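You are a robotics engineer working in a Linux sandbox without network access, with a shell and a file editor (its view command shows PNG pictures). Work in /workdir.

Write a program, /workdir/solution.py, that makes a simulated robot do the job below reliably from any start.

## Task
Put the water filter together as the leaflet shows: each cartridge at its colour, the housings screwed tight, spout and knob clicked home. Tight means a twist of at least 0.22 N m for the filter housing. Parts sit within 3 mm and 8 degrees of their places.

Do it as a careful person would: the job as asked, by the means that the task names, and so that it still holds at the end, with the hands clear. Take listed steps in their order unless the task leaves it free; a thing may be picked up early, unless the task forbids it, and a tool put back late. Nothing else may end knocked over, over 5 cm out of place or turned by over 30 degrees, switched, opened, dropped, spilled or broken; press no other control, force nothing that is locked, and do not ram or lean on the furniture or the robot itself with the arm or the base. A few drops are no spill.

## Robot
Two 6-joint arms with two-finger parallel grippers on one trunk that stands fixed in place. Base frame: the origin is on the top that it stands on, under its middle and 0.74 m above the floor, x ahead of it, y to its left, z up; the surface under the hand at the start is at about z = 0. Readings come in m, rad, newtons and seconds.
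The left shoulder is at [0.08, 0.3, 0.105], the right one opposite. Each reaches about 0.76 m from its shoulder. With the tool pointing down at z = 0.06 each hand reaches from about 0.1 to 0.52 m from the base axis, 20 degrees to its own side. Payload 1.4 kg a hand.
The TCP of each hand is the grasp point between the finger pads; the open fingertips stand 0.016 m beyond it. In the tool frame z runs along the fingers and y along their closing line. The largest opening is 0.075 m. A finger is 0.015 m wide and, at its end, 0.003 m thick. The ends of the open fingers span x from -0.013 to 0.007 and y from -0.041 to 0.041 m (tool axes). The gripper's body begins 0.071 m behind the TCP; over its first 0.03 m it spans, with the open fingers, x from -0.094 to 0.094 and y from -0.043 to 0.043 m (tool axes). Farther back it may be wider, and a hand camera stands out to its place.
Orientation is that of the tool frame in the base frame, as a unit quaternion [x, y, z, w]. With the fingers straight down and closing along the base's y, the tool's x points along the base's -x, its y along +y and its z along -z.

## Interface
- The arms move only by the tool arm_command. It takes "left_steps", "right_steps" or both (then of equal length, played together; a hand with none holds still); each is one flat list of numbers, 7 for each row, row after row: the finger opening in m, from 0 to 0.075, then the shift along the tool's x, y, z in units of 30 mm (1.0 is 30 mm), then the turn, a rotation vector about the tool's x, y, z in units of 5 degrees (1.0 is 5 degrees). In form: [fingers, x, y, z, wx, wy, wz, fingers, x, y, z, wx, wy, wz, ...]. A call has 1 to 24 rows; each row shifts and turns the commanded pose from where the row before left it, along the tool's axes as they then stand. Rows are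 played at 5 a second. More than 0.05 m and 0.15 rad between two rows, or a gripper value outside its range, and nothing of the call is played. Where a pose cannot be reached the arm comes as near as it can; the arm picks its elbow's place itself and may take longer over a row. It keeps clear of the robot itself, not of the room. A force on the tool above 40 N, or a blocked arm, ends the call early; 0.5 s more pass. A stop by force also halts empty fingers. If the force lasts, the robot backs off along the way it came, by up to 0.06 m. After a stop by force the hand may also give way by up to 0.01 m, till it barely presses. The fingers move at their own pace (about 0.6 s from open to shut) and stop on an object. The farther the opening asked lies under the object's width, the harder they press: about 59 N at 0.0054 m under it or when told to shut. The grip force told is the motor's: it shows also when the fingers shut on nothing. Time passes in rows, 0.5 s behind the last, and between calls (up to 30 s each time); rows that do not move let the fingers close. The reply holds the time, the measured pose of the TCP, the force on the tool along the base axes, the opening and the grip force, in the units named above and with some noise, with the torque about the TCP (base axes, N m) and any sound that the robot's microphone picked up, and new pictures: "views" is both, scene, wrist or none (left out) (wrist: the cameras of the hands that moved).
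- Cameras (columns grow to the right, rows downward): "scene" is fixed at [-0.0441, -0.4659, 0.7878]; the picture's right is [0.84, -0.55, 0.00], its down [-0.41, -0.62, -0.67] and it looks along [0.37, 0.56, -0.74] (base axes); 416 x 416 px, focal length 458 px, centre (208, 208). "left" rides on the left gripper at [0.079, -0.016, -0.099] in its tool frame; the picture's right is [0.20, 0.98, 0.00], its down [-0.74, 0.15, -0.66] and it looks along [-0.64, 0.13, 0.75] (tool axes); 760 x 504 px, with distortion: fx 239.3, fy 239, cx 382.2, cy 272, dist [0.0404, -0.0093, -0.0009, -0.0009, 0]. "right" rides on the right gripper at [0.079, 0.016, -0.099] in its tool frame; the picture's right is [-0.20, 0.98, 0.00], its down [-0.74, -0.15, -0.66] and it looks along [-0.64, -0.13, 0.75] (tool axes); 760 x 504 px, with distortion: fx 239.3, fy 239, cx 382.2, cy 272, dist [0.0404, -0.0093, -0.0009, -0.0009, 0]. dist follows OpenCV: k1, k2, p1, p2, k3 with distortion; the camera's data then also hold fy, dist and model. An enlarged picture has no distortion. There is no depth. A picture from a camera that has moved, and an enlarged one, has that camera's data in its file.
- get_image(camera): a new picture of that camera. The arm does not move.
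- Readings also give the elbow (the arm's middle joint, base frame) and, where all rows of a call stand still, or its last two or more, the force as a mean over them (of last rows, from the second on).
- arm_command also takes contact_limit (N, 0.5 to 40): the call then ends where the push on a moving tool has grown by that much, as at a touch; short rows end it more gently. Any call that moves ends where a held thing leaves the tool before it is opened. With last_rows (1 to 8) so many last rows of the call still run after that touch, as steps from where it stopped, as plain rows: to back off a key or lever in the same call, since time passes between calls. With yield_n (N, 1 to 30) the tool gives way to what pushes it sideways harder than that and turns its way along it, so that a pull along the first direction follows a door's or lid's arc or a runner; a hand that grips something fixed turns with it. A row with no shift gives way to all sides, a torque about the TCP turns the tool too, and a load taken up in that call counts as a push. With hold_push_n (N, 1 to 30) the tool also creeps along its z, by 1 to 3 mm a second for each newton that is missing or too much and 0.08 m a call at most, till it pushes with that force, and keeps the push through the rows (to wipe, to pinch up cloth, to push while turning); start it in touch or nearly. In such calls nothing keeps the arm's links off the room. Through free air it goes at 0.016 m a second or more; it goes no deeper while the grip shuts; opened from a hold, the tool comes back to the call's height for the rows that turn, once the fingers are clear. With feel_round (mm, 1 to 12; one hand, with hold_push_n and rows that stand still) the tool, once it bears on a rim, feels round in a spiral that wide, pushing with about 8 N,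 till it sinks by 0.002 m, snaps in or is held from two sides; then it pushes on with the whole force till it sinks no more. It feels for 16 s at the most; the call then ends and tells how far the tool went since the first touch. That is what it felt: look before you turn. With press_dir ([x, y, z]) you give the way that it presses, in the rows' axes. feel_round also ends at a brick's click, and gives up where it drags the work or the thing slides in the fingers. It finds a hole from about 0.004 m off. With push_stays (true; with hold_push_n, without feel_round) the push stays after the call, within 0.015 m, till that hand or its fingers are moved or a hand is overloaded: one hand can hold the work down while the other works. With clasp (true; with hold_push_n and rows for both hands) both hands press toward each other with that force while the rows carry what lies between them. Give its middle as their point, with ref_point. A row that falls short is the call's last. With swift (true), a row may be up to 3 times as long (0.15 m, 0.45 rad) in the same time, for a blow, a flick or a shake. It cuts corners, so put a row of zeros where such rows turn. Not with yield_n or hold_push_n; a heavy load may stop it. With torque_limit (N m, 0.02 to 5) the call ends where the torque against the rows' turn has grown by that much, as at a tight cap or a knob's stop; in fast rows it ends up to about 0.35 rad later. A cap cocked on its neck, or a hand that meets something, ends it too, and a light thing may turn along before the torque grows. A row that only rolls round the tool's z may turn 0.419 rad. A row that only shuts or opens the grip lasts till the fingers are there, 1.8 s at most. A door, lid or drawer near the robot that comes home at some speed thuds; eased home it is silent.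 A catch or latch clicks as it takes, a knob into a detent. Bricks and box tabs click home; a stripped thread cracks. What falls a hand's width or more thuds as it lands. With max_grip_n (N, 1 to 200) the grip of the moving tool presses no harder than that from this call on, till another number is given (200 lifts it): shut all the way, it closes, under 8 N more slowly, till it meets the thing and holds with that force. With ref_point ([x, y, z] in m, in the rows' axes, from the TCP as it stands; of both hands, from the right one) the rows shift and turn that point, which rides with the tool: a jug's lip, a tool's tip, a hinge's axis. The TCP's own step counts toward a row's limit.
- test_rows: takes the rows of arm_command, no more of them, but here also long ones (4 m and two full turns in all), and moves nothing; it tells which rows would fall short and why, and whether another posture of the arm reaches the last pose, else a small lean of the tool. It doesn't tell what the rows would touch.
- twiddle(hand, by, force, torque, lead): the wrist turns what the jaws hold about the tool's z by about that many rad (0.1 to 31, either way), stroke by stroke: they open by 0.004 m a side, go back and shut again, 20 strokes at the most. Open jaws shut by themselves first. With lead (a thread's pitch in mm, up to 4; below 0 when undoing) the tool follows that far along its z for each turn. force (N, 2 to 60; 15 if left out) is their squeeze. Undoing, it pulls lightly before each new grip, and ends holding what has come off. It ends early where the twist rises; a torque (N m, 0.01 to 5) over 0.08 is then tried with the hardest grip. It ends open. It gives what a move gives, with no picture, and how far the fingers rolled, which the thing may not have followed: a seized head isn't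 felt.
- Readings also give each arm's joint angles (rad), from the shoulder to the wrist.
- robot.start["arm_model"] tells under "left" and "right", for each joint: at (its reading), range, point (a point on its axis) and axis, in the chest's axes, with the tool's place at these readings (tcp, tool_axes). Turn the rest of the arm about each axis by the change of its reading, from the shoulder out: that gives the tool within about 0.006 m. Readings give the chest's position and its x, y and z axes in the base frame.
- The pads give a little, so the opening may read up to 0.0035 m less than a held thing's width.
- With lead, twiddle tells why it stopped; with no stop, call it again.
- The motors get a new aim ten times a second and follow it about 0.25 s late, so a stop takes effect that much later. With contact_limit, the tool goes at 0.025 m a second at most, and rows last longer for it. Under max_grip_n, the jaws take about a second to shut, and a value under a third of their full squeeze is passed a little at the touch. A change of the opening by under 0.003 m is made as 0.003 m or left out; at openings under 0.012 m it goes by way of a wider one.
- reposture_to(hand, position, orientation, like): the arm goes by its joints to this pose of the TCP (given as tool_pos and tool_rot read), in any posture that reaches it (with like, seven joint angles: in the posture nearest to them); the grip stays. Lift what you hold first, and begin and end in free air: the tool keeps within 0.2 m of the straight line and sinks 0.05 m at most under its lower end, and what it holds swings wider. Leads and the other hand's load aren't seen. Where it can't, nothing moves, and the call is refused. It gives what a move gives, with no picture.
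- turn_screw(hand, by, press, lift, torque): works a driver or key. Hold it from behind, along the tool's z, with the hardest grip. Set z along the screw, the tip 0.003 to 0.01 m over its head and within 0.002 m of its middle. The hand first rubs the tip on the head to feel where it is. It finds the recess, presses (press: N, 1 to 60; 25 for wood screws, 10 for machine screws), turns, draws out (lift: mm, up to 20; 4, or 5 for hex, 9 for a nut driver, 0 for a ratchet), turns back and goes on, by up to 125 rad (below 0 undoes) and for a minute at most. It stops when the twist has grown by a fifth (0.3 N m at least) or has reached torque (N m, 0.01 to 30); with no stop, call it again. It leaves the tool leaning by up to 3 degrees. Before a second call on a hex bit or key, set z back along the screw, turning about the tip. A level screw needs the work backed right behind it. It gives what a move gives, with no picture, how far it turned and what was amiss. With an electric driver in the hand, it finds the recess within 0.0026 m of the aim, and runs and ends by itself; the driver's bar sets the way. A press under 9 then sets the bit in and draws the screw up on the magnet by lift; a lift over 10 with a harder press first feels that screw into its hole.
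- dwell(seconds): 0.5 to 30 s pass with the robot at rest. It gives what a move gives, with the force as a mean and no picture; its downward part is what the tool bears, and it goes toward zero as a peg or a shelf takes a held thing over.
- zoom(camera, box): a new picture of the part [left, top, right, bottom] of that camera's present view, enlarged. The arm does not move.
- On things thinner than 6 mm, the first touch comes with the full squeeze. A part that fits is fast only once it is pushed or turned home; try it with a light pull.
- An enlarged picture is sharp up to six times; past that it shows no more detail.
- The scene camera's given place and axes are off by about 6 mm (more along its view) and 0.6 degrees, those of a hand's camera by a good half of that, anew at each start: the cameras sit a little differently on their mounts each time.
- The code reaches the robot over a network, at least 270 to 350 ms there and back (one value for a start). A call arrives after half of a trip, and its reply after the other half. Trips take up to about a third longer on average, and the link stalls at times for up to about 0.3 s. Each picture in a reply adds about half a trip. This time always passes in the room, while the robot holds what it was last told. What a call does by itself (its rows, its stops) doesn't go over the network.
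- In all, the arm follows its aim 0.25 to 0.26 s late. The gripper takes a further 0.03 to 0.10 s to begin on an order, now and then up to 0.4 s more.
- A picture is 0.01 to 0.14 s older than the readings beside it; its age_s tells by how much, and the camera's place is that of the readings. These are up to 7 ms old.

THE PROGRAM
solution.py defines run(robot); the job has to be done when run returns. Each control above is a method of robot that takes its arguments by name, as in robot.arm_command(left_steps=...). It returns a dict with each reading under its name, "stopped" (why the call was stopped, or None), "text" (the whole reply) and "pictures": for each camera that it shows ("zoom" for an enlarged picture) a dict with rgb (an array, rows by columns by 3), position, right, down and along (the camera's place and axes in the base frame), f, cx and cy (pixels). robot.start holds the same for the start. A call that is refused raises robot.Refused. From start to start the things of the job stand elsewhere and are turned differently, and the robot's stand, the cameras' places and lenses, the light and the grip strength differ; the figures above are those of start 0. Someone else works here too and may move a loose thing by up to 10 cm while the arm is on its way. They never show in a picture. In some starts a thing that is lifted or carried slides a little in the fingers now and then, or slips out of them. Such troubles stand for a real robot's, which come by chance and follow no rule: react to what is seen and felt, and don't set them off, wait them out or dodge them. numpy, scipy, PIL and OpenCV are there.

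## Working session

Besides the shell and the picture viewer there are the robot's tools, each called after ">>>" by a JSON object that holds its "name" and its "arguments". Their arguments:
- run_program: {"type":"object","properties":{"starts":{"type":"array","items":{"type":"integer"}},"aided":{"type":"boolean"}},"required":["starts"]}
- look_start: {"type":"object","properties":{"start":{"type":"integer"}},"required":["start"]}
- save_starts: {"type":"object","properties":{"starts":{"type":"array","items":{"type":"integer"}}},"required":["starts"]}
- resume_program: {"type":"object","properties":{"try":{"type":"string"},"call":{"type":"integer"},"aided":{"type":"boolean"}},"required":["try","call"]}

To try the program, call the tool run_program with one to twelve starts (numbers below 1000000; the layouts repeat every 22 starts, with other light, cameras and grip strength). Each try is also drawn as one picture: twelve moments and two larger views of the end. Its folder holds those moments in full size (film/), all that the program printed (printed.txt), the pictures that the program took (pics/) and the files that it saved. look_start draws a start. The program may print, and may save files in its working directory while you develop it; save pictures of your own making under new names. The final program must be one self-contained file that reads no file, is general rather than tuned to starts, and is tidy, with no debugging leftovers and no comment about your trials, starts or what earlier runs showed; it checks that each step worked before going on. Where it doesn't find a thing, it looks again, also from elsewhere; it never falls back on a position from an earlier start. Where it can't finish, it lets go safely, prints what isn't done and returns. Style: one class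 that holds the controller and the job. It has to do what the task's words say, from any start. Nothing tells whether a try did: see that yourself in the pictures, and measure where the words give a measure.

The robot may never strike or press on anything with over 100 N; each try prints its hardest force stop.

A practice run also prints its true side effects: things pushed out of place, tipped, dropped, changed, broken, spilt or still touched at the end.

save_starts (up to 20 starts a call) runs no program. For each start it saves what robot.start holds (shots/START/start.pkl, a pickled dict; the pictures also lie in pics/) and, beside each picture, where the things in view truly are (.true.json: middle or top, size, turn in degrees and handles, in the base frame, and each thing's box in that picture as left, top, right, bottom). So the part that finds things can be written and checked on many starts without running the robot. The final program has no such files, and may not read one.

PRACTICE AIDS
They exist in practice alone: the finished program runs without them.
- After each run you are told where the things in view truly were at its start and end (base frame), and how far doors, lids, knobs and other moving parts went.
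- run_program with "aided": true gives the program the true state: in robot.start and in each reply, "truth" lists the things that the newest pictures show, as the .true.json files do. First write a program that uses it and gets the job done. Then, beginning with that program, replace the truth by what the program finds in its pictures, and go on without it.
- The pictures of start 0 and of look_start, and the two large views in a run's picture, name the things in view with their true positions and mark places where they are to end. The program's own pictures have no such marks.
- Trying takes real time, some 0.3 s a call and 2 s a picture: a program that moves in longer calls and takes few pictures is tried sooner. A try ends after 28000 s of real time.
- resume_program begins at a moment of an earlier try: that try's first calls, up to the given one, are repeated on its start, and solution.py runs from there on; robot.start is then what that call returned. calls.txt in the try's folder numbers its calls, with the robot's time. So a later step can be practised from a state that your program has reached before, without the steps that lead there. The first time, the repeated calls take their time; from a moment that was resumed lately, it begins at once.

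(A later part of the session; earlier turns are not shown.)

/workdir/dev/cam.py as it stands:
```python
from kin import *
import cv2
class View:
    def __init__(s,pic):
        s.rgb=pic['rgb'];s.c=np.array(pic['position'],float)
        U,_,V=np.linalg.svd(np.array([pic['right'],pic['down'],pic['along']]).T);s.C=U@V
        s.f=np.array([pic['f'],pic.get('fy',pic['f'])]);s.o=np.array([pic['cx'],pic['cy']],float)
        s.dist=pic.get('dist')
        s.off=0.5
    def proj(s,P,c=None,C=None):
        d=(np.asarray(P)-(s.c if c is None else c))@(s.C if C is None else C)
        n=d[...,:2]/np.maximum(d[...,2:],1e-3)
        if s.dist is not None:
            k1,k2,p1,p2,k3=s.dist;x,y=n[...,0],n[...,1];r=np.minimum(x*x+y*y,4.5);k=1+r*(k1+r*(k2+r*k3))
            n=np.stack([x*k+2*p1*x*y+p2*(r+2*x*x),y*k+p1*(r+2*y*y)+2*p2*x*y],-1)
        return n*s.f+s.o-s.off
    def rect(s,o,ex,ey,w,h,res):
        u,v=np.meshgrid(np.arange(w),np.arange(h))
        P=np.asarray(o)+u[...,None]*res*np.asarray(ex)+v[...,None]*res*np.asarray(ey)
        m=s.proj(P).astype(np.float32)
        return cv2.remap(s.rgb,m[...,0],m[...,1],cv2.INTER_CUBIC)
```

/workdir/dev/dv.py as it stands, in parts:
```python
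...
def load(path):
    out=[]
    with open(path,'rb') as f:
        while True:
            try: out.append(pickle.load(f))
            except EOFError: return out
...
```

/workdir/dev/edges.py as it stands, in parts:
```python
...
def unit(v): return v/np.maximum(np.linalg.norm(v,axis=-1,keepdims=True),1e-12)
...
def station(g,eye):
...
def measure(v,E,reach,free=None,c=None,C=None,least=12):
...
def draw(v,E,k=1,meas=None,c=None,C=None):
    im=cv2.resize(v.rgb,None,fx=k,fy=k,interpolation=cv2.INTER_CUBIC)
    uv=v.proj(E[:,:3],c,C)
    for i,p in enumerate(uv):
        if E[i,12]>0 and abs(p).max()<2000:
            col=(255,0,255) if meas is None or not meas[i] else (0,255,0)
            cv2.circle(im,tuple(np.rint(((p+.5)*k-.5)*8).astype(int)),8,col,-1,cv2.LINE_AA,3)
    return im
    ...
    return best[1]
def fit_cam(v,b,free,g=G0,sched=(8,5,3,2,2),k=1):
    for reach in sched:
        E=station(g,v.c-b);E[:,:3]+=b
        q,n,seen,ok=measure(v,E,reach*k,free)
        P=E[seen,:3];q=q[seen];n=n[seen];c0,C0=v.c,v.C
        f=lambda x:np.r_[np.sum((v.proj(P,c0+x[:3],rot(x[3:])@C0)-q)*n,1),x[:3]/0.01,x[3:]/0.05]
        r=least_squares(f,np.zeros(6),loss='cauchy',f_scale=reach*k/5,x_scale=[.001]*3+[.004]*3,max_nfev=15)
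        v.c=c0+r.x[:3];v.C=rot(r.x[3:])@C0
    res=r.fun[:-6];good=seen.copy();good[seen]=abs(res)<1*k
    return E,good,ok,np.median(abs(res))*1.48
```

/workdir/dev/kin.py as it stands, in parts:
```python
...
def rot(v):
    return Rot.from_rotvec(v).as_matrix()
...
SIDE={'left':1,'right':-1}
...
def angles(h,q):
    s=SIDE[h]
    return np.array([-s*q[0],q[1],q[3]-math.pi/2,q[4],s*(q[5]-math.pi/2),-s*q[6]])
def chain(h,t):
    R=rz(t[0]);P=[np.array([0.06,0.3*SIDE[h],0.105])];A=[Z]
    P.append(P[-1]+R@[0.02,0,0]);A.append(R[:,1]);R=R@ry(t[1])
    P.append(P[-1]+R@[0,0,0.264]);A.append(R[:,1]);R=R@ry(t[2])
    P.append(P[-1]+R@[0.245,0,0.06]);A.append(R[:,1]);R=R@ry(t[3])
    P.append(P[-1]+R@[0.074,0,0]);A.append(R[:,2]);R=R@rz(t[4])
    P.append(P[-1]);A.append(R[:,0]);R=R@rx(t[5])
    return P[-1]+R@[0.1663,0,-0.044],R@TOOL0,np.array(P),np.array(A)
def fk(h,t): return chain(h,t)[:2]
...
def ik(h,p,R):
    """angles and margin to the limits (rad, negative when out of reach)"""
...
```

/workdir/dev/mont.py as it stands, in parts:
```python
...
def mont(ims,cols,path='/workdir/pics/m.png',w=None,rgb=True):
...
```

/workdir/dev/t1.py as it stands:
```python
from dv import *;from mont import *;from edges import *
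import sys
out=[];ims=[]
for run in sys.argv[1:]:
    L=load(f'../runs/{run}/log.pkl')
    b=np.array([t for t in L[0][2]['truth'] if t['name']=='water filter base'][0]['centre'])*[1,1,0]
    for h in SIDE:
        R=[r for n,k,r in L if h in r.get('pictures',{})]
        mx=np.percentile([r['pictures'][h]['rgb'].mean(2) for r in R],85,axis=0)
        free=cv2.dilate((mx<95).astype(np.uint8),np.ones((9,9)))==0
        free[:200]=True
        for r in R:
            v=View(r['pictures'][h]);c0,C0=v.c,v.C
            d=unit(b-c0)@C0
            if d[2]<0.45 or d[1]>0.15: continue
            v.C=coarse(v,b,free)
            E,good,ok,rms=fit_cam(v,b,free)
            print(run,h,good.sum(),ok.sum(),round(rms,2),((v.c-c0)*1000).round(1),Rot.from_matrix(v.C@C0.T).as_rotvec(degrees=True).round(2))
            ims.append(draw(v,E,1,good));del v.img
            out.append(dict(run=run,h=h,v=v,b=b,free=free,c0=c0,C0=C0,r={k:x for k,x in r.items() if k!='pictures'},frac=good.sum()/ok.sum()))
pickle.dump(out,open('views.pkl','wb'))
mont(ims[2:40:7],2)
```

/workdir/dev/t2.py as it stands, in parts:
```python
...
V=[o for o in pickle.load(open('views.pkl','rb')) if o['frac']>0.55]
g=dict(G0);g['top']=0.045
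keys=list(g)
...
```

```bash
cd /workdir/dev; cat > t3.py <<'E'
from dv import *;from edges import *
import sys
V,g=pickle.load(open(sys.argv[1],'rb'))
groups=sorted({(o['run'],o['h']) for o in V})
def torque(h,t):
    p,R,P,A=chain(h,t)
    cs=[(1,(P[1]+P[2])/2,1.4),(2,(P[2]+P[3])/2,1.0),(3,(P[3]+P[4])/2,0.45),(4,P[4]+0.02*R[:,2],0.4),(5,P[4]+0.075*R[:,2]+0.005*R[:,0],0.7)]
    return np.array([sum(A[j]@np.cross(c-P[j],-9.81*m*Z) for k,c,m in cs if k>=j) for j in range(6)])
for gr in groups:
    S=[o for o in V if (o['run'],o['h'])==gr];h=gr[1]
    T=[angles(h,o['r'][h+'_joint angles']) for o in S]
    Ms=[fk(h,t)[1].T@o['C0'] for t,o in zip(T,S)];M=Rot.from_matrix(Ms).mean().as_matrix()
    m=np.mean([fk(h,t)[1].T@(o['c0']-fk(h,t)[0]) for t,o in zip(T,S)],0)
    T=[ik(h,o['c0']-o['C0']@M.T@m,o['C0']@M.T)[0] for o in S]
    tau=np.array([torque(h,t) for t in T])
    # information matrices
    Ls=[]
    for o in S:
        v=o['v'];E=station(g,v.c-o['b']);E[:,:3]+=o['b'];q,n,seen,ok=measure(v,E,2,o['free'])
        f=lambda c=None,C=None:np.sum((v.proj(E[seen,:3],c,C)-q[seen])*n[seen],1)
        r=f();J=np.array([(f(v.c+1e-5*e)-r)/1e-5 for e in np.eye(3)]+[(f(None,rot(1e-5*e)@v.C)-r)/1e-5 for e in np.eye(3)]).T
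        cov=np.linalg.inv(J.T@J)*1.0+np.diag([3e-4]*3+[1.5e-3]*3)**2
        Ls.append(np.linalg.cholesky(np.linalg.inv(cov)).T)
    def res(x,use,raw=False):
        x=x*use;out=[]
        for o,t,ta,L in zip(S,T,tau,Ls):
            p,R=fk(h,t+x[:6]+x[12:18]*ta+x[18:24]*np.tanh(ta/0.05)+x[30:36]*(t-np.mean(T,0)))
            c=p+R@(m+x[6:9]);C=R@rot(x[9:12])@M
            s0=np.array([0.06,0.3*SIDE[h],0.06]);c=s0+rot(x[27:30])@(c-s0)+x[24:27];C=rot(x[27:30])@C
            e=np.r_[o['v'].c-c,Rot.from_matrix(o['v'].C@C.T).as_rotvec()]
            out.append(e if raw else L@e)
        return np.array(out) if raw else np.r_[np.ravel(out),x/sig]
    sig=np.r_[[0.03]*6,[0.003]*3,[0.006]*3,[0.02]*6,[0.01]*6,[0.003]*3,[0.01]*3,[0.02]*6]
    print(gr,len(S),m)
    for name,idx in (('off+mount',range(12)),('+flex',range(18)),('+lash',range(24)),('+base',[*range(18),*range(24,30)]),('+gain',[*range(18),*range(30,36)]),('all',range(36))):
        use=np.zeros(36);use[list(idx)]=1
        r=least_squares(lambda x:np.r_[res(x,use),x*(1-use)],np.zeros(36),x_scale=sig);e=res(r.x,use,True)
        print('  %-10s chi %.2f'%(name,np.sqrt(np.mean(r.fun[:6*len(S)]**2))),(e[:,:3].std(0)*1000).round(1),np.degrees(e[:,3:].std(0)).round(2))
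        if name in('+lash','all'): print('      ',(r.x*1000).round(0).astype(int).reshape(6,6).tolist())
E
python3 t3.py views1.pkl > t3a.txt & python3 t3.py views2.pkl > t3b.txt; wait; cat t3a.txt; grep -E "lash|all" t3b.txt
```

```text
('005_start1', 'left') 22 [ 0.0795 -0.016  -0.099 ]
  off+mount  chi 4.05 [2.5 1.6 2.1] [0.41 0.74 0.2 ]
  +flex      chi 3.76 [2.4 1.3 2.3] [0.33 0.68 0.21]
  +lash      chi 3.42 [2.3 1.3 2.1] [0.32 0.62 0.16]
       [[10, 11, -34, 25, -12, -24], [3, -1, 4, 2, -6, -1], [0, -1, 3, 7, 13, 6], [0, 8, -4, 3, 1, 29], [0, 0, 0, 0, 0, 0], [0, 0, 0, 0, 0, 0]]
  +base      chi 3.43 [2.5 0.8 1.9] [0.25 0.68 0.21]
  +gain      chi 3.54 [2.3 1.2 2.4] [0.31 0.64 0.21]
  all        chi 3.07 [2.3 0.8 1.7] [0.26 0.6  0.13]
       [[3, 4, -38, 33, -13, -30], [4, -2, 1, 0, -10, 0], [0, -1, 4, 0, -24, 5], [0, 8, -4, 4, 3, 22], [4, 1, -3, 4, 3, 0], [-7, -7, -8, -7, -16, -1]]
('005_start1', 'right') 22 [ 0.0788  0.0158 -0.0987]
  off+mount  chi 4.06 [1.9 1.9 2.3] [0.4  0.47 0.3 ]
  +flex      chi 3.47 [2.1 2.2 1.7] [0.47 0.4  0.26]
  +lash      chi 3.42 [2.1 2.2 1.7] [0.47 0.35 0.25]
       [[7, -17, 35, -21, 2, 37], [3, 2, -9, 1, -5, 1], [0, 2, -1, 1, -8, 1], [0, 4, 4, -7, 1, 8], [0, 0, 0, 0, 0, 0], [0, 0, 0, 0, 0, 0]]
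  +base      chi 2.08 [1.5 1.4 1.1] [0.19 0.4  0.11]
  +gain      chi 3.32 [2.  2.  1.8] [0.46 0.38 0.26]
  all        chi 2.02 [1.5 1.4 1. ] [0.18 0.36 0.11]
       [[-1, -11, 21, -25, 13, 38], [2, 0, -6, -5, 2, 1], [0, 5, -1, 1, 25, 0], [0, 3, 2, 4, 0, 3], [-1, -2, -2, 1, -25, 0], [0, -34, -1, 0, 11, -1]]
('005_start7', 'left') 21 [ 0.0789 -0.0167 -0.0988]
  off+mount  chi 3.86 [2.5 2.2 2.8] [0.28 0.7  0.22]
  +flex      chi 3.61 [2.6 2.1 2.5] [0.22 0.69 0.2 ]
  +lash      chi 3.49 [2.5 2.  2.5] [0.27 0.71 0.14]
       [[-2, -10, -2, -33, -2, -29], [8, 0, -7, -6, -7, -2], [0, 1, 2, 2, 4, 6], [0, 4, 0, 4, 0, 21], [0, 0, 0, 0, 0, 0], [0, 0, 0, 0, 0, 0]]
  +base      chi 2.97 [2.4 0.9 1.8] [0.22 0.68 0.15]
  +gain      chi 3.32 [2.2 2.4 2.2] [0.28 0.61 0.19]
  all        chi 2.54 [2.1 1.1 1.5] [0.26 0.56 0.14]
       [[-4, -11, 5, -30, -3, -34], [3, 0, -3, -4, -2, -2], [0, 15, -1, 0, -6, 0], [0, 5, 1, -7, 0, -2], [-8, 5, 1, 3, -5, 0], [-8, -128, -17, -9, -6, -8]]
('005_start7', 'right') 22 [ 0.079   0.017  -0.0996]
  off+mount  chi 4.84 [3.7 3.1 3.5] [0.34 0.72 0.21]
  +flex      chi 4.50 [3.5 3.4 2.9] [0.37 0.65 0.17]
  +lash      chi 4.46 [3.4 3.4 3. ] [0.37 0.65 0.18]
       [[16, -20, 23, -34, -2, 7], [0, 5, -6, 10, -2, -2], [0, 1, 0, -11, 20, 1], [0, 4, 3, -4, -2, 6], [0, 0, 0, 0, 0, 0], [0, 0, 0, 0, 0, 0]]
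  +base      chi 3.51 [3.  2.2 2.1] [0.23 0.62 0.15]
  +gain      chi 4.46 [3.5 3.2 3. ] [0.37 0.65 0.18]
  all        chi 3.38 [3.1 2.  2. ] [0.22 0.59 0.16]
       [[-6, -14, 22, -36, 9, -7], [1, 3, -2, 5, -4, -2], [0, 2, 0, -6, 12, 2], [0, 4, 2, -4, 2, 13], [-6, 2, 1, -1, -16, -1], [4, -18, -13, -10, 4, 1]]
('005_start8', 'left') 19 [ 0.0792 -0.0162 -0.0992]
  off+mount  chi 2.13 [1.4 1.2 1.2] [0.19 0.31 0.22]
  +flex      chi 1.99 [1.1 1.1 1.3] [0.16 0.25 0.21]
  +lash      chi 1.86 [1.  1.1 1.3] [0.13 0.26 0.19]
       [[-10, 8, -43, 24, 35, 19], [2, 1, 2, -1, 1, 0], [0, 0, 6, 3, -24, 1], [0, 3, -5, 2, 7, 5], [0, 0, 0, 0, 0, 0], [0, 0, 0, 0, 0, 0]]
  +base      chi 1.12 [0.6 0.6 0.4] [0.06 0.15 0.18]
  +gain      chi 1.75 [0.8 1.  1.1] [0.15 0.22 0.19]
  all        chi 0.99 [0.6 0.6 0.3] [0.05 0.13 0.16]
       [[-10, 1, -15, 26, 37, 18], [2, 1, -1, 1, 1, 0], [0, 0, 3, 6, -18, 1], [0, 3, -2, 3, 2, 3], [6, -3, -2, -1, -12, -1], [-1, 12, 0, -4, -17, -1]]
('005_start8', 'right') 22 [ 0.079   0.0161 -0.0991]
  off+mount  chi 3.69 [2.  3.6 1.4] [0.25 0.33 0.25]
  +flex      chi 3.28 [1.8 3.5 1.2] [0.26 0.31 0.24]
  +lash      chi 3.25 [1.8 3.5 1.2] [0.25 0.3  0.22]
       [[2, -12, 22, -2, -3, 11], [-5, -5, 11, 0, 4, 3], [0, 2, -3, 11, 14, 2], [0, -1, 2, 0, 3, 8], [0, 0, 0, 0, 0, 0], [0, 0, 0, 0, 0, 0]]
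  +base      chi 2.85 [1.4 3.4 1. ] [0.26 0.3  0.19]
  +gain      chi 2.99 [1.6 3.3 1.3] [0.25 0.29 0.22]
  all        chi 2.73 [1.4 3.3 1. ] [0.25 0.28 0.18]
       [[4, -35, 20, 14, 6, 19], [-5, -5, 7, -1, 4, 3], [0, 8, -7, 5, 3, 0], [0, -4, 2, 2, 1, -3], [3, -2, -8, -9, -12, 0], [-10, -48, 8, 4, -5, -3]]
  +lash      chi 3.39 [2.2 1.3 2.1] [0.31 0.62 0.13]
  all        chi 2.99 [2.2 0.7 1.7] [0.26 0.59 0.12]
  +lash      chi 3.34 [1.9 2.2 1.8] [0.47 0.32 0.25]
  all        chi 1.98 [1.4 1.4 1. ] [0.19 0.34 0.1 ]
  +lash      chi 3.45 [2.4 2.2 2.5] [0.27 0.71 0.14]
  all        chi 2.49 [2.1 1.2 1.5] [0.25 0.58 0.13]
  +lash      chi 4.48 [3.5 3.4 2.9] [0.36 0.65 0.21]
  all        chi 3.38 [3.1 2.1 1.9] [0.21 0.59 0.19]
  +lash      chi 1.98 [1.2 1.1 1.5] [0.14 0.28 0.19]
  all        chi 1.04 [0.7 0.6 0.4] [0.07 0.13 0.17]
  +lash      chi 3.22 [1.8 3.4 1.2] [0.24 0.31 0.21]
  all        chi 2.68 [1.3 3.3 1. ] [0.23 0.28 0.18]
```

```bash
cd /workdir/dev; cat > t4.py <<'E'
from dv import *;from edges import *
import sys
exec(open('t3.py').read().split('for gr in groups')[0])
for gr in [groups[int(a)] for a in sys.argv[2:]]:
    S=[o for o in V if (o['run'],o['h'])==gr];h=gr[1]
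    T=[angles(h,o['r'][h+'_joint angles']) for o in S]
    Ms=[fk(h,t)[1].T@o['C0'] for t,o in zip(T,S)];M=Rot.from_matrix(Ms).mean().as_matrix()
    m=np.mean([fk(h,t)[1].T@(o['c0']-fk(h,t)[0]) for t,o in zip(T,S)],0)
    print(gr)
    for i,(o,t) in enumerate(zip(S,T)):
        v=o['v'];tt=ik(h,v.c-v.C@M.T@m,v.C@M.T)[0]
        print(''.join('%6.2f'%x for x in t),'|',''.join('%5.0f'%x for x in (tt-t)*1000),'|',''.join('+' if x>0 else '-' for x in t-T[i-1]),''.join('%6.2f'%x for x in torque(h,t)[1:]),'%.2f'%o['frac'])
E
python3 t4.py views1.pkl 0 3
```

```text
('005_start1', 'left')
 -1.30 -0.51  0.28  1.40  0.36  0.37 |    60  -10    8    5  -53   16 | -+--++   1.02  5.09  0.56 -0.20 -0.02 0.78
 -1.01 -0.56  0.53  1.03  0.37  0.64 |    60   -3   14   -2  -71    6 | +-+-++   1.18  5.68  0.80 -0.19 -0.02 0.72
 -0.31 -0.32  0.05  1.38 -0.26  1.51 |    15   -5   11   16  -13  -17 | ++-+-+   2.45  5.11  0.69  0.10 -0.01 0.77
 -0.29 -0.48  0.22  1.36 -0.38  1.28 |    50   34   13   17  -52    5 | +-+---   1.23  5.13  0.68  0.17 -0.01 0.68
 -0.56 -0.55  0.73  0.73 -0.44 -0.12 |    -2   -2   -1   21    1  -29 | --+---   1.54  5.96  0.90  0.20  0.01 0.75
 -0.55 -0.43  0.42  1.16 -0.12 -0.11 |    -6   -3    4   12   -3  -36 | ++-+++   2.04  5.52  0.60  0.07  0.01 0.70
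 -0.35 -0.13  0.06  1.34 -0.11  0.49 |    -3   -4    8   12   -7  -32 | ++-+++   4.18  5.26  0.43  0.05 -0.00 0.70
 -1.20 -0.74  0.65  1.16  0.65 -0.81 |     9    4    2   10  -17  -23 | --+-+-  -0.21  5.48  0.68 -0.30 -0.00 0.68
 -1.58 -0.68  0.72  1.22  0.78 -0.47 |     7   -2    9   10  -13  -34 | -+++++   0.05  5.37  0.40 -0.39 -0.02 0.66
 -0.67 -0.39  0.38  1.32 -0.32  0.83 |    39   20   -8   32  -34    5 | ++-+-+   2.12  5.29  0.37  0.16  0.00 0.74
 -1.09 -0.87  0.57  1.45 -0.03  1.09 |    11  -33   15   23   -7  -23 | --++++  -1.49  4.96  0.63 -0.01 -0.01 0.81
 -0.45 -0.09  0.21  1.34 -0.09 -0.17 |    -5    4   -3   13   -3  -34 | ++----   4.45  5.18  0.14  0.06  0.00 0.72
 -0.08 -0.59  0.50  1.31 -0.54 -0.46 |    -3    6   -5   11   -5  -30 | +-+---   0.62  5.28  0.48  0.30  0.02 0.76
 -0.41 -0.25  0.39  1.15 -0.04 -0.13 |    -1    3   -2   12   -6  -35 | -+--++   3.36  5.45  0.40  0.03  0.00 0.75
 -0.29 -0.15  0.27  1.29 -0.56 -0.29 |    -1    5   -8   16   -3  -29 | ++-+--   3.95  5.24  0.20  0.32  0.02 0.74
 -0.68 -0.83  0.37  1.29 -0.15 -0.57 |    -1  -14    4   13   -3  -30 | --+-+-  -1.32  4.89  1.03  0.08  0.02 0.67
 -0.74 -0.52  0.37  1.18  0.11 -0.13 |    -6   -5    9   11   -2  -36 | -++-++   1.25  5.46  0.78 -0.05 -0.00 0.68
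 -1.03 -0.07  0.26  1.08  0.29 -0.92 |     3    6    1    9   -6  -29 | -+--+-   4.94  5.49  0.42 -0.14  0.00 0.71
 -0.09 -0.52  0.30  1.35 -0.80  0.15 |     0   -2   -4   21   -5  -24 | +-++-+   0.95  5.11  0.56  0.38  0.02 0.77
 -1.03 -0.79  0.63  0.84  0.16 -0.73 |    46    7   -6   20  -54   -7 | --+-+-  -0.12  5.86  1.19 -0.05  0.02 0.72
 -0.27 -0.29  0.11  1.43 -0.53 -0.45 |    -4    6   -8   17   -3  -32 | ++-+-+   2.67  5.06  0.42  0.30  0.02 0.77
 -0.58 -0.96  0.33  1.40 -0.06  0.01 |  -155  -24   12   13  105 -136 | --+-++  -2.50  4.37  1.09  0.02  0.00 0.72
('005_start7', 'right')
  0.30 -0.18 -0.06  1.19  0.52 -1.14 |    -1  -49   42  -36   -4    4 | --+-+-   3.87  5.36  0.85 -0.22  0.01 0.75
  0.72 -0.06 -0.12  1.16  0.50 -1.28 |    19  -46   54  -56  -16   17 | ++----   4.96  5.45  0.83 -0.21  0.01 0.79
  0.48 -0.46  0.15  1.39  0.56 -1.64 |    16  -45   21  -29   -6   15 | --+++-   1.25  5.01  0.71 -0.25  0.02 0.82
  1.34 -0.08 -0.12  1.35 -0.05 -1.15 |    50  -18   30  -41  -31   35 | ++---+   4.56  5.21  0.61  0.05  0.01 0.84
  1.41 -0.59  0.31  1.42 -0.66  0.59 |   144   39    2   37  -79  157 | +-++-+   0.25  4.97  0.58  0.32  0.01 0.72
  0.84 -0.78  0.45  1.21 -0.28  0.10 |   192  -19   13    2 -138  134 | --+-+-  -0.69  5.23  0.95  0.12  0.01 0.73
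  0.54 -0.27  0.04  1.08  0.24 -0.88 |    31  -47   34  -31  -26   14 | -+--+-   3.30  5.52  1.00 -0.09  0.01 0.81
  1.20  0.21 -0.27  1.04 -0.09 -1.61 |    24  -27   48  -51  -15   11 | ++----   7.45  5.71  0.87  0.07  0.02 0.85
  0.47 -0.43  0.17  1.30  0.41 -1.58 |    13  -46   25  -27   -6   10 | --++++   1.75  5.23  0.77 -0.18  0.02 0.83
  0.76 -0.52  0.27  1.06  0.49  0.52 |    76  -37   26  -50  -73   42 | +-+-++   1.31  5.48  1.00 -0.21 -0.02 0.82
  1.17 -0.22  0.11  1.12 -0.11 -0.27 |    11  -11   20  -38    8   16 | ++-+--   3.75  5.56  0.79  0.06  0.01 0.66
  1.11 -0.35  0.05  1.34  0.09 -1.72 |    52  -27   21  -35  -27   36 | ---++-   2.28  5.15  0.79 -0.02  0.02 0.84
  0.83 -0.09 -0.31  1.47  0.33 -0.17 |    61  -37   34  -51  -49   42 | -+-+++   4.04  4.77  0.70 -0.17 -0.01 0.84
  1.39 -0.51  0.37  0.94 -0.44 -0.69 |    94   -4   17  -13  -80   56 | +-+---   1.62  5.73  1.02  0.20  0.02 0.82
  1.42  0.30 -0.34  1.22 -0.41 -1.62 |    34  -12   33  -40  -14   17 | ++-++-   7.95  5.44  0.57  0.25  0.01 0.82
  0.83  0.35 -0.18  1.02  0.44  0.17 |    24  -41   49  -47  -26   10 | -++-++   8.47  5.59  0.53 -0.24 -0.02 0.77
  1.21  0.54 -0.52  1.25 -0.21  1.23 |    31   12  -10  -12  -27   24 | ++-+-+   9.74  5.40  0.45  0.09 -0.01 0.67
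  1.04  0.29 -0.54  1.42 -0.21 -0.41 |    30  -66   95  -60  -21   15 | ---++-   7.51  5.06  0.57  0.13  0.01 0.78
  1.63 -0.28  0.31  1.16 -0.52 -1.35 |    58    1   17  -18  -32   48 | +-+---   3.14  5.50  0.53  0.30  0.02 0.85
  1.00 -0.17  0.04  1.06  0.10 -1.43 |    37  -32   38  -42  -25   19 | -+--+-   4.19  5.65  0.93 -0.02  0.02 0.85
  1.27 -0.14 -0.03  1.21 -0.34 -1.60 |    40  -15   18  -23  -22   28 | ++-+--   4.19  5.41  0.77  0.20  0.02 0.90
  1.15 -0.01 -0.33  1.36 -0.36 -0.30 |     6   -6   47  -64   21    8 | -+-+-+   4.97  5.01  0.76  0.19  0.02 0.67
```

```bash
cd /workdir/dev; cat > t5.py <<'E'
from dv import *;from edges import *
import sys
exec(open('t3.py').read().split('for gr in groups')[0])
def build(gr):
    S=[o for o in V if (o['run'],o['h'])==gr];h=gr[1]
    T=[angles(h,o['r'][h+'_joint angles']) for o in S]
    Ms=[fk(h,t)[1].T@o['C0'] for t,o in zip(T,S)];M=Rot.from_matrix(Ms).mean().as_matrix()
    m=np.mean([fk(h,t)[1].T@(o['c0']-fk(h,t)[0]) for t,o in zip(T,S)],0)
    rows=[]
    for i,(o,t) in enumerate(zip(S,T)):
        v=o['v'];E=station(g,v.c-o['b']);E[:,:3]+=o['b'];q,n,seen,ok=measure(v,E,2,o['free'])
        f=lambda c=None,C=None:np.sum((v.proj(E[seen,:3],c,C)-q[seen])*n[seen],1)
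        r=f();J=np.array([(f(v.c+1e-5*e)-r)/1e-5 for e in np.eye(3)]+[(f(None,rot(1e-5*e)@v.C)-r)/1e-5 for e in np.eye(3)]).T
        cov=np.linalg.inv(J.T@J)*1.0+np.diag([3e-4]*3+[1.5e-3]*3)**2
        L=np.linalg.cholesky(np.linalg.inv(cov)).T
        p,R,P,A=chain(h,t);c=o['c0']
        y=np.r_[v.c-c,Rot.from_matrix(v.C@o['C0'].T).as_rotvec()]
        tw=lambda a,pt:np.r_[np.cross(a,c-pt),a]
        Jq=np.array([tw(a,pt) for a,pt in zip(A,P)]).T;ta=torque(h,t);s0=np.array([0.06,0.3*SIDE[h],0.0])
        F={'off':(Jq,0.03),'mount':(np.array([np.r_[e,0,0,0]*.5 for e in R.T]+[np.r_[0,0,0,e] for e in R.T]).T,0.006),
           'flex':(Jq*ta,0.02),'lash':(Jq*np.tanh(ta/0.05),0.01),'dir':(Jq*np.sign(t-T[i-1]),0.01),'gain':(Jq*(t-np.mean(T,0)),0.02),
           'bpos':(np.eye(6)[:,:3],0.005),'brot':(np.array([tw(e,s0) for e in (X,Y)]).T,0.01),
           'len':(np.array([np.r_[unit(P[k+1]-P[k]),0,0,0] for k in range(4)]).T,0.003),
           'bend':(np.array([tw(A[1],s0),tw(A[1],s0)*ta[1]/5,tw(np.cross(A[1],Z),s0)]).T,0.01),
           'twist':(np.array([tw(e,P[k]) for k in (2,3) for e in (Z,np.cross(A[1],Z))]).T,0.01),
           'sin1':(np.hstack([Jq*np.sin(t),Jq*np.cos(t)]),0.02),'sin2':(np.hstack([Jq*np.sin(2*t),Jq*np.cos(2*t)]),0.01)}
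        rows.append((y,L,F,t,np.sign(t-T[i-1]),ta))
    return rows
def fit(rows,names):
    A=np.array([np.hstack([F[n][0]*F[n][1] for n in names]) for y,L,F,*_ in rows]);y=np.array([r[0] for r in rows]);L=np.array([r[1] for r in rows])
    WA=L@A;Wy=(L@y[...,None])[...,0];H=np.einsum('nik,nil->kl',WA,WA)+np.eye(A.shape[2]);B=np.einsum('nik,ni->k',WA,Wy)
    x=np.linalg.solve(H,B)
    loo=np.array([y[i]-A[i]@np.linalg.solve(H-WA[i].T@WA[i],B-WA[i].T@Wy[i]) for i in range(len(y))])
    sc=np.concatenate([[rows[0][2][n][1]]*rows[0][2][n][0].shape[1] for n in names])
    return x*sc,loo,np.sqrt(np.mean((L@loo[...,None])**2))
if __name__=='__main__':
    D={gr:build(gr) for gr in groups}
    names=['off','mount']
    for k in range(6):
        sc={n:[fit(D[gr],names+[n])[2] for gr in groups] for n in D[groups[0]][0][2] if n not in names}
        best=min(sc,key=lambda n:np.mean(sc[n]));names.append(best);print(best,np.round(sc[best],2),{n:round(float(np.mean(x)),2) for n,x in sc.items()})
    for gr in groups:
        x,loo,chi=fit(D[gr],names);print(gr,(loo[:,:3].std(0)*1000).round(1),np.degrees(loo[:,3:].std(0)).round(2))
        i=0
        for n in names:
            k=D[gr][0][2][n][0].shape[1];print('  ',n,(x[i:i+k]*1000).round().astype(int).tolist(),end='');i+=k
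        print()
    for gr in groups[3:4]:
        x,loo,chi=fit(D[gr],['off','mount','bpos','brot'])
        for r,e in zip(D[gr],loo): print(''.join('%6.2f'%x for x in r[3]),''.join('+' if x>0 else '-' for x in r[4]),''.join('%6.1f'%x for x in e*1000))
E
python3 t5.py views1.pkl
```

```text
bpos [4.16 3.67 3.55 4.22 1.85 3.66] {'flex': 3.9, 'lash': 4.0, 'dir': 4.13, 'gain': 3.9, 'bpos': 3.52, 'brot': 3.68, 'len': 3.86, 'bend': 3.8, 'twist': 4.07, 'sin1': 4.02, 'sin2': 4.12}
brot [4.11 2.75 3.6  4.1  1.82 3.46] {'flex': 3.43, 'lash': 3.39, 'dir': 3.56, 'gain': 3.4, 'brot': 3.31, 'len': 3.54, 'bend': 3.43, 'twist': 3.53, 'sin1': 3.45, 'sin2': 3.52}
gain [4.1  2.67 3.51 4.04 1.4  3.32] {'flex': 3.22, 'lash': 3.18, 'dir': 3.38, 'gain': 3.17, 'len': 3.32, 'bend': 3.27, 'twist': 3.37, 'sin1': 3.2, 'sin2': 3.22}
lash [3.94 2.69 3.48 4.04 1.41 3.34] {'flex': 3.17, 'lash': 3.15, 'dir': 3.26, 'len': 3.2, 'bend': 3.22, 'twist': 3.26, 'sin1': 3.21, 'sin2': 3.25}
flex [4.06 2.72 3.25 4.21 1.45 3.34] {'flex': 3.17, 'dir': 3.2, 'len': 3.22, 'bend': 3.18, 'twist': 3.21, 'sin1': 3.19, 'sin2': 3.24}
dir [4.29 2.67 3.34 4.27 1.33 3.41] {'dir': 3.22, 'len': 3.24, 'bend': 3.22, 'twist': 3.23, 'sin1': 3.25, 'sin2': 3.32}
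('005_start1', 'left') [2.9 1.  2.1] [0.38 0.88 0.15]
   off [6, 7, -36, 32, -16, -30]   mount [7, -4, 0, 0, -8, 0]   bpos [4, 1, -3]   brot [6, 2]   gain [-3, 22, -10, -8, -7, -2]   lash [0, 8, -4, 3, 3, 21]   flex [0, -3, 3, 0, -8, 5]   dir [-1, -4, 0, 0, 1, 1]
('005_start1', 'right') [1.8 1.8 1.3] [0.3  0.42 0.1 ]
   off [-1, -14, 9, -24, 14, 38]   mount [4, 1, -13, -5, 2, 2]   bpos [1, -2, -3]   brot [1, -26]   gain [3, -41, -5, -1, 11, -2]   lash [0, 4, 1, 4, 0, -1]   flex [0, 6, 1, 3, 22, 0]   dir [-2, -2, 1, 1, -1, 0]
('005_start7', 'left') [2.8 1.2 1.7] [0.27 0.72 0.16]
   off [-4, -12, 9, -31, -2, -33]   mount [6, 0, -6, -4, -3, -2]   bpos [-8, 5, 1]   brot [2, -4]   gain [-6, -135, -17, -9, -5, -9]   lash [0, 5, 1, -7, 0, -6]   flex [0, 16, -1, 0, -7, -1]   dir [-2, 1, 0, 0, -1, 1]
('005_start7', 'right') [3.5 2.5 2.4] [0.33 0.71 0.18]
   off [-7, -2, 14, -38, 11, -6]   mount [3, 7, -3, 5, -4, -2]   bpos [-4, 1, 0]   brot [-3, -17]   gain [8, 0, -21, -6, 4, 1]   lash [0, 4, 2, -4, 2, 16]   flex [0, -1, 1, -1, 7, 3]   dir [-1, 3, 3, 0, 0, 0]
('005_start8', 'left') [0.8 0.7 0.5] [0.08 0.2  0.16]
   off [-10, 0, -10, 27, 35, 18]   mount [4, 3, -2, 2, 1, 0]   bpos [7, -3, -2]   brot [0, -11]   gain [5, 9, 1, -6, -7, 1]   lash [0, 3, -1, 3, 3, 5]   flex [0, 0, 2, 4, -4, 1]   dir [-3, 1, 1, 0, 0, 0]
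('005_start8', 'right') [1.8 4.  1. ] [0.29 0.33 0.18]
   off [4, -31, 18, 17, 4, 18]   mount [-11, -11, 13, 0, 4, 3]   bpos [4, -2, -9]   brot [-8, -10]   gain [-8, -38, 10, 1, -10, -3]   lash [0, -3, 2, 2, 0, -4]   flex [0, 7, -7, 3, 0, 0]   dir [-1, -2, -1, 0, 0, 0]
  0.30 -0.18 -0.06  1.19  0.52 -1.14 --+-+-   -0.3  -2.3   1.2  -2.2   5.0  -6.7
  0.72 -0.06 -0.12  1.16  0.50 -1.28 ++----   -0.1  -0.9   0.1  -1.9   2.4  -5.7
  0.48 -0.46  0.15  1.39  0.56 -1.64 --+++-   -1.5  -1.3   2.4   1.5   0.4  -2.3
  1.34 -0.08 -0.12  1.35 -0.05 -1.15 ++---+   -1.0   0.0   1.0  -0.7  -6.3   0.1
  1.41 -0.59  0.31  1.42 -0.66  0.59 +-++-+   -0.2   3.8  -4.0   2.0 -15.5   4.2
  0.84 -0.78  0.45  1.21 -0.28  0.10 --+-+-   -1.8   3.8  -3.0  12.8 -18.1   5.5
  0.54 -0.27  0.04  1.08  0.24 -0.88 -+--+-   -1.1  -0.2   1.9  -3.3   2.6  -0.8
  1.20  0.21 -0.27  1.04 -0.09 -1.61 ++----    0.3   0.3  -0.2  -2.7   0.9  -1.5
  0.47 -0.43  0.17  1.30  0.41 -1.58 --++++   -0.6  -1.0   2.1   1.1   0.3  -1.0
  0.76 -0.52  0.27  1.06  0.49  0.52 +-+-++   -0.5   0.9  -3.6  -1.6  -9.2  -2.0
  1.17 -0.22  0.11  1.12 -0.11 -0.27 ++-+--    8.4  -0.4  -0.7   8.5  30.5  -0.7
  1.11 -0.35  0.05  1.34  0.09 -1.72 ---++-   -1.4  -0.3   1.4   3.2  -2.2   1.8
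  0.83 -0.09 -0.31  1.47  0.33 -0.17 -+-+++   -2.2   0.4   0.1  -5.6  -8.2   2.6
  1.39 -0.51  0.37  0.94 -0.44 -0.69 +-+---   -2.3   0.8   0.7  -2.7  -8.6  -1.5
  1.42  0.30 -0.34  1.22 -0.41 -1.62 ++-++-   -2.4   2.2  -0.0  -0.7  -3.9   4.8
  0.83  0.35 -0.18  1.02  0.44  0.17 -++-++   -0.3  -1.6   1.8  -9.7  -1.6   5.3
  1.21  0.54 -0.52  1.25 -0.21  1.23 ++-+-+   -0.7   2.5  -1.5 -11.2  -2.9   0.6
  1.04  0.29 -0.54  1.42 -0.21 -0.41 ---++-   -1.2  -8.5   0.2  -0.6   0.5   6.2
  1.63 -0.28  0.31  1.16 -0.52 -1.35 +-+---   -2.2   0.6  -0.0   2.1 -10.8   1.6
  1.00 -0.17  0.04  1.06  0.10 -1.43 -+--+-   -0.9   0.4   1.2  -1.5  -0.6   0.1
  1.27 -0.14 -0.03  1.21 -0.34 -1.60 ++-+--    0.1  -0.0   1.3   0.5   0.6  -0.4
  1.15 -0.01 -0.33  1.36 -0.36 -0.30 -+-+-+   12.0   2.5  -6.8  11.8  37.7   7.5
```

```bash
cd /workdir/dev; python3 - <<'E'
import re
s=open('edges.py').read()
s=re.sub(r'G0=dict\(.*\)','G0=dict(top=0.0453,rb=0.006,lx=-0.0386,lw=0.0054,ll=0.0199,y0=0.120,pitch=0.082,nx=0.0,hz=0.080,hr=0.0025,rB=0.003,bx=0.0745,by=-0.0003)',s)
s=s.replace('sched=(8,5,3,2,2)','sched=(12,12,8,5,3,2,2)')
open('edges.py','w').write(s)
s=open('t2.py').read().replace(";g['top']=0.045","")
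open('t2.py','w').write(s)
E
python3 t1.py 005_start8 005_start1 005_start7 > t1.txt; python3 t2.py | tail -7 | head -1 & python3 t2.py free > t2.txt; wait; tail -7 t2.txt; python3 t5.py views1.pkl | head -18; python3 - <<'E'
from dv import *;from edges import *;from mont import *
V,g=pickle.load(open('views1.pkl','rb'));R=[]
for o in V:
    v=o['v'];E=station(g,v.c-o['b']);E[:,:3]+=o['b'];q,n,seen,ok=measure(v,E,2,o['free'])
    good=seen&(abs(np.sum((v.proj(E[:,:3])-q)*n,1))<0.7);R.append((good.sum()/ok.sum(),draw(v,E,1,good)))
R.sort(key=lambda r:r[0]);print([round(r[0],2) for r in R[::8]])
mont([r[1] for r in R[:4]],2)
E
```

```text
6 0.19900599275885142 {'top': 45.44, 'rb': 5.83, 'lx': -38.71, 'lw': 5.4, 'll': 19.9, 'y0': 119.98, 'pitch': 82.02, 'nx': -0.12, 'hz': 80.05, 'hr': 2.51, 'rB': 3.09, 'bx': 74.21, 'by': -0.36}
6 0.20013011922978516 {'top': 45.46, 'rb': 5.84, 'lx': -38.66, 'lw': 5.4, 'll': 19.89, 'y0': 119.88, 'pitch': 81.96, 'nx': -0.04, 'hz': 80.06, 'hr': 2.51, 'rB': 2.82, 'bx': 74.24, 'by': -0.31}
('005_start1', 'left') [-0.0063  0.0073 -0.0117 -0.0004]
('005_start1', 'right') [-0.0028 -0.0008 -0.0076 -0.0005]
('005_start7', 'left') [-0.0071  0.0033 -0.014   0.0004]
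('005_start7', 'right') [ 0.0005  0.0022 -0.0134  0.0006]
('005_start8', 'left') [-0.0054  0.0036 -0.01   -0.0005]
('005_start8', 'right') [-0.0033 -0.0032  0.0001 -0.0014]
bpos [3.31 2.96 3.47 4.67 1.83 2.03] {'flex': 3.43, 'lash': 3.53, 'dir': 3.69, 'gain': 3.43, 'bpos': 3.04, 'brot': 3.14, 'len': 3.42, 'bend': 3.28, 'twist': 3.6, 'sin1': 3.56, 'sin2': 3.68}
brot [3.35 1.52 3.32 4.71 1.79 1.47] {'flex': 2.94, 'lash': 2.89, 'dir': 3.0, 'gain': 2.9, 'brot': 2.69, 'len': 3.06, 'bend': 2.89, 'twist': 3.01, 'sin1': 2.97, 'sin2': 3.05}
gain [3.3  1.21 2.8  4.63 1.38 1.28] {'flex': 2.49, 'lash': 2.45, 'dir': 2.64, 'gain': 2.44, 'len': 2.66, 'bend': 2.54, 'twist': 2.7, 'sin1': 2.47, 'sin2': 2.51}
lash [3.31 1.2  2.73 4.63 1.39 1.19] {'flex': 2.44, 'lash': 2.41, 'dir': 2.44, 'len': 2.45, 'bend': 2.45, 'twist': 2.45, 'sin1': 2.5, 'sin2': 2.51}
dir [3.46 1.04 2.77 4.93 1.24 0.86] {'flex': 2.44, 'dir': 2.38, 'len': 2.44, 'bend': 2.42, 'twist': 2.41, 'sin1': 2.49, 'sin2': 2.5}
bend [3.52 1.05 2.78 5.   1.28 0.85] {'flex': 2.42, 'len': 2.42, 'bend': 2.41, 'twist': 2.43, 'sin1': 2.47, 'sin2': 2.48}
('005_start1', 'left') [2.2 0.7 2. ] [0.36 0.66 0.14]
   off [2, 3, -2, 18, -14, -33]   mount [4, -6, 1, -1, -3, 0]   bpos [5, 2, 0]   brot [-1, -11]   gain [-2, -5, -14, -10, -8, -2]   lash [0, 6, 0, 2, 1, 14]   dir [-2, -5, 1, 0, 0, 1]   bend [-1, 8, 1]
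('005_start1', 'right') [0.5 0.8 0.5] [0.16 0.16 0.05]
   off [0, 7, 4, -15, 12, 39]   mount [6, 1, -9, -4, -1, 2]   bpos [0, -4, -2]   brot [-2, -26]   gain [1, -1, -2, -6, -3, 0]   lash [0, 3, 0, 4, 0, 5]   dir [-3, 0, 0, 0, -1, 0]   bend [3, 3, 0]
('005_start7', 'left') [1.6 0.8 1.3] [0.38 0.47 0.15]
   off [-4, -16, 3, -26, -1, -33]   mount [6, 2, -8, -2, 1, -2]   bpos [-7, 4, -2]   brot [1, -16]   gain [-6, 3, -7, -12, 2, -9]   lash [0, 7, 0, -6, 2, -9]   dir [-2, 0, 0, -1, -1, 1]   bend [15, -3, 2]
('005_start7', 'right') [5.  1.7 2.7] [0.31 1.09 0.18]
   off [-4, -22, 35, -50, 2, -9]   mount [1, 6, 0, 5, -2, -2]   bpos [-8, 2, 5]   brot [5, -12]   gain [0, 5, -4, -7, 2, 0]   lash [0, 4, 4, -6, 7, 9]   dir [0, -3, -1, -1, 3, 0]   bend [10, 5, 4]
('005_start8', 'left') [0.8 0.6 0.5] [0.08 0.18 0.15]
   off [-9, -11, -3, 31, 34, 18]   mount [4, 3, -3, 2, 1, 0]   bpos [6, -3, -2]   brot [0, -11]   gain [4, 0, -1, -11, -4, 1]   lash [0, 4, 0, 5, 3, 5]   dir [-3, 1, 1, 0, 0, 0]   bend [8, 6, 0]
('005_start8', 'right') [0.5 0.4 0.5] [0.08 0.1  0.1 ]
   off [-2, 4, 0, 6, 7, 13]   mount [-11, -12, 18, -1, 4, 3]   bpos [1, -2, -3]   brot [-1, -16]   gain [-1, -4, -3, -4, -3, 0]   lash [0, 0, 0, 1, 2, 3]   dir [-2, -1, 0, 0, 0, -1]   bend [3, 4, -1]
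[np.float64(0.53), np.float64(0.66), np.float64(0.8), np.float64(0.83), np.float64(0.85), np.float64(0.85), np.float64(0.86), np.float64(0.87), np.float64(0.87), np.float64(0.88), np.float64(0.89), np.float64(0.9), np.float64(0.91), np.float64(0.91), np.float64(0.92), np.float64(0.93), np.float64(0.97)]
```

View /workdir/pics/m.png

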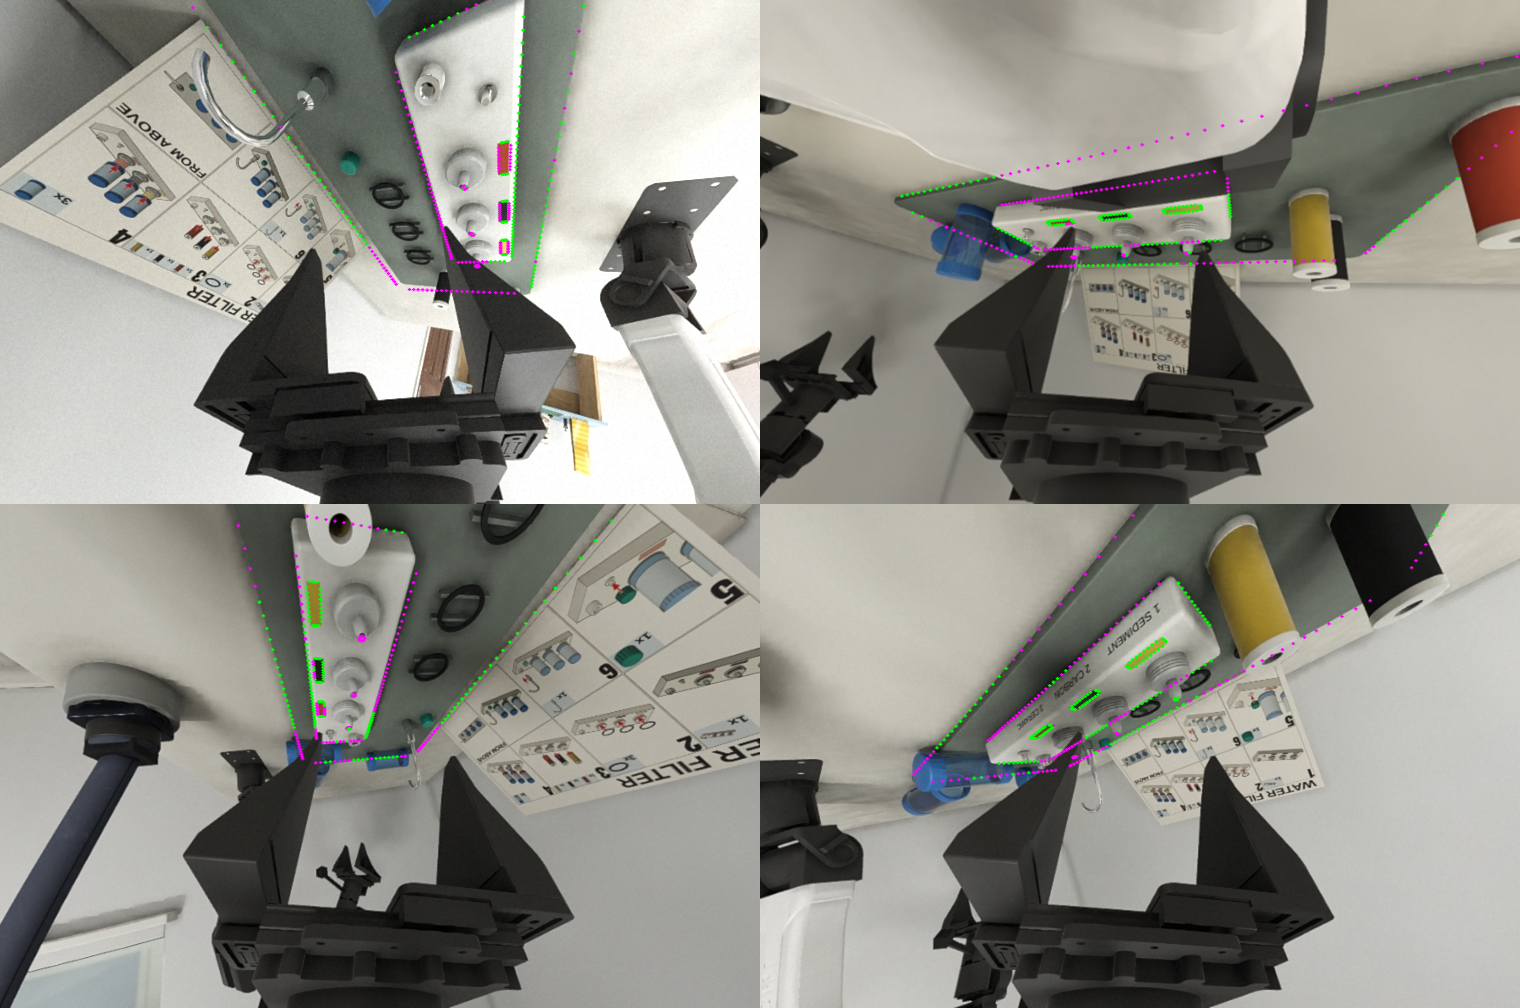

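```bash
cd /workdir/dev; python3 - <<'E'
from dv import *;from edges import *;from mont import *
V,g=pickle.load(open('views1.pkl','rb'));R=[]
def ev(o):
    v=o['v'];E=station(g,v.c-o['b']);E[:,:3]+=o['b'];q,n,seen,ok=measure(v,E,2,o['free'])
    good=seen&(abs(np.sum((v.proj(E[:,:3])-q)*n,1))<0.7);return good.sum()/ok.sum(),E,good
V.sort(key=lambda o:ev(o)[0]);ims=[]
for o in V[:12]:
    v=o['v'];b=o['b'];f0=ev(o)[0]
    for reach in (12,12,8,8,5,5,3,3,2):
        E=station(g,v.c-b);E[:,:3]+=b;q,n,seen,ok=measure(v,E,reach,o['free'])
        f=lambda c=None,C=None:np.sum((v.proj(E[seen,:3],c,C)-q[seen])*n[seen],1)
        for k in range(4):
            r=f();J=np.array([(f(v.c+1e-5*e)-r)/1e-5 for e in np.eye(3)]+[(f(None,rot(1e-5*e)@v.C)-r)/1e-5 for e in np.eye(3)]).T
            w=1/(1+(r/(reach/2))**2);d=-np.linalg.solve(J.T@(w[:,None]*J),J.T@(w*r));v.c=v.c+d[:3];v.C=rot(d[3:])@v.C
    f1,E,good=ev(o);print(o['run'],o['h'],round(f0,2),round(f1,2),o['r']['time'])
    ims.append(draw(v,E,2,good)[:700,400:1300])
mont([ims[0],ims[2]],2)
E
```

```text
005_start7 right 0.53 0.49 134.9
005_start7 left 0.55 0.56 55.9
005_start1 left 0.56 0.55 17.1
005_start1 left 0.59 0.6 30.4
005_start7 left 0.59 0.52 23.6
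005_start8 left 0.6 0.59 38.6
005_start7 right 0.6 0.51 147.5
005_start7 right 0.65 0.63 107.9
005_start1 left 0.66 0.67 28.0
005_start7 left 0.7 0.69 0.0
005_start7 left 0.7 0.65 47.2
005_start1 left 0.74 0.75 62.2
```

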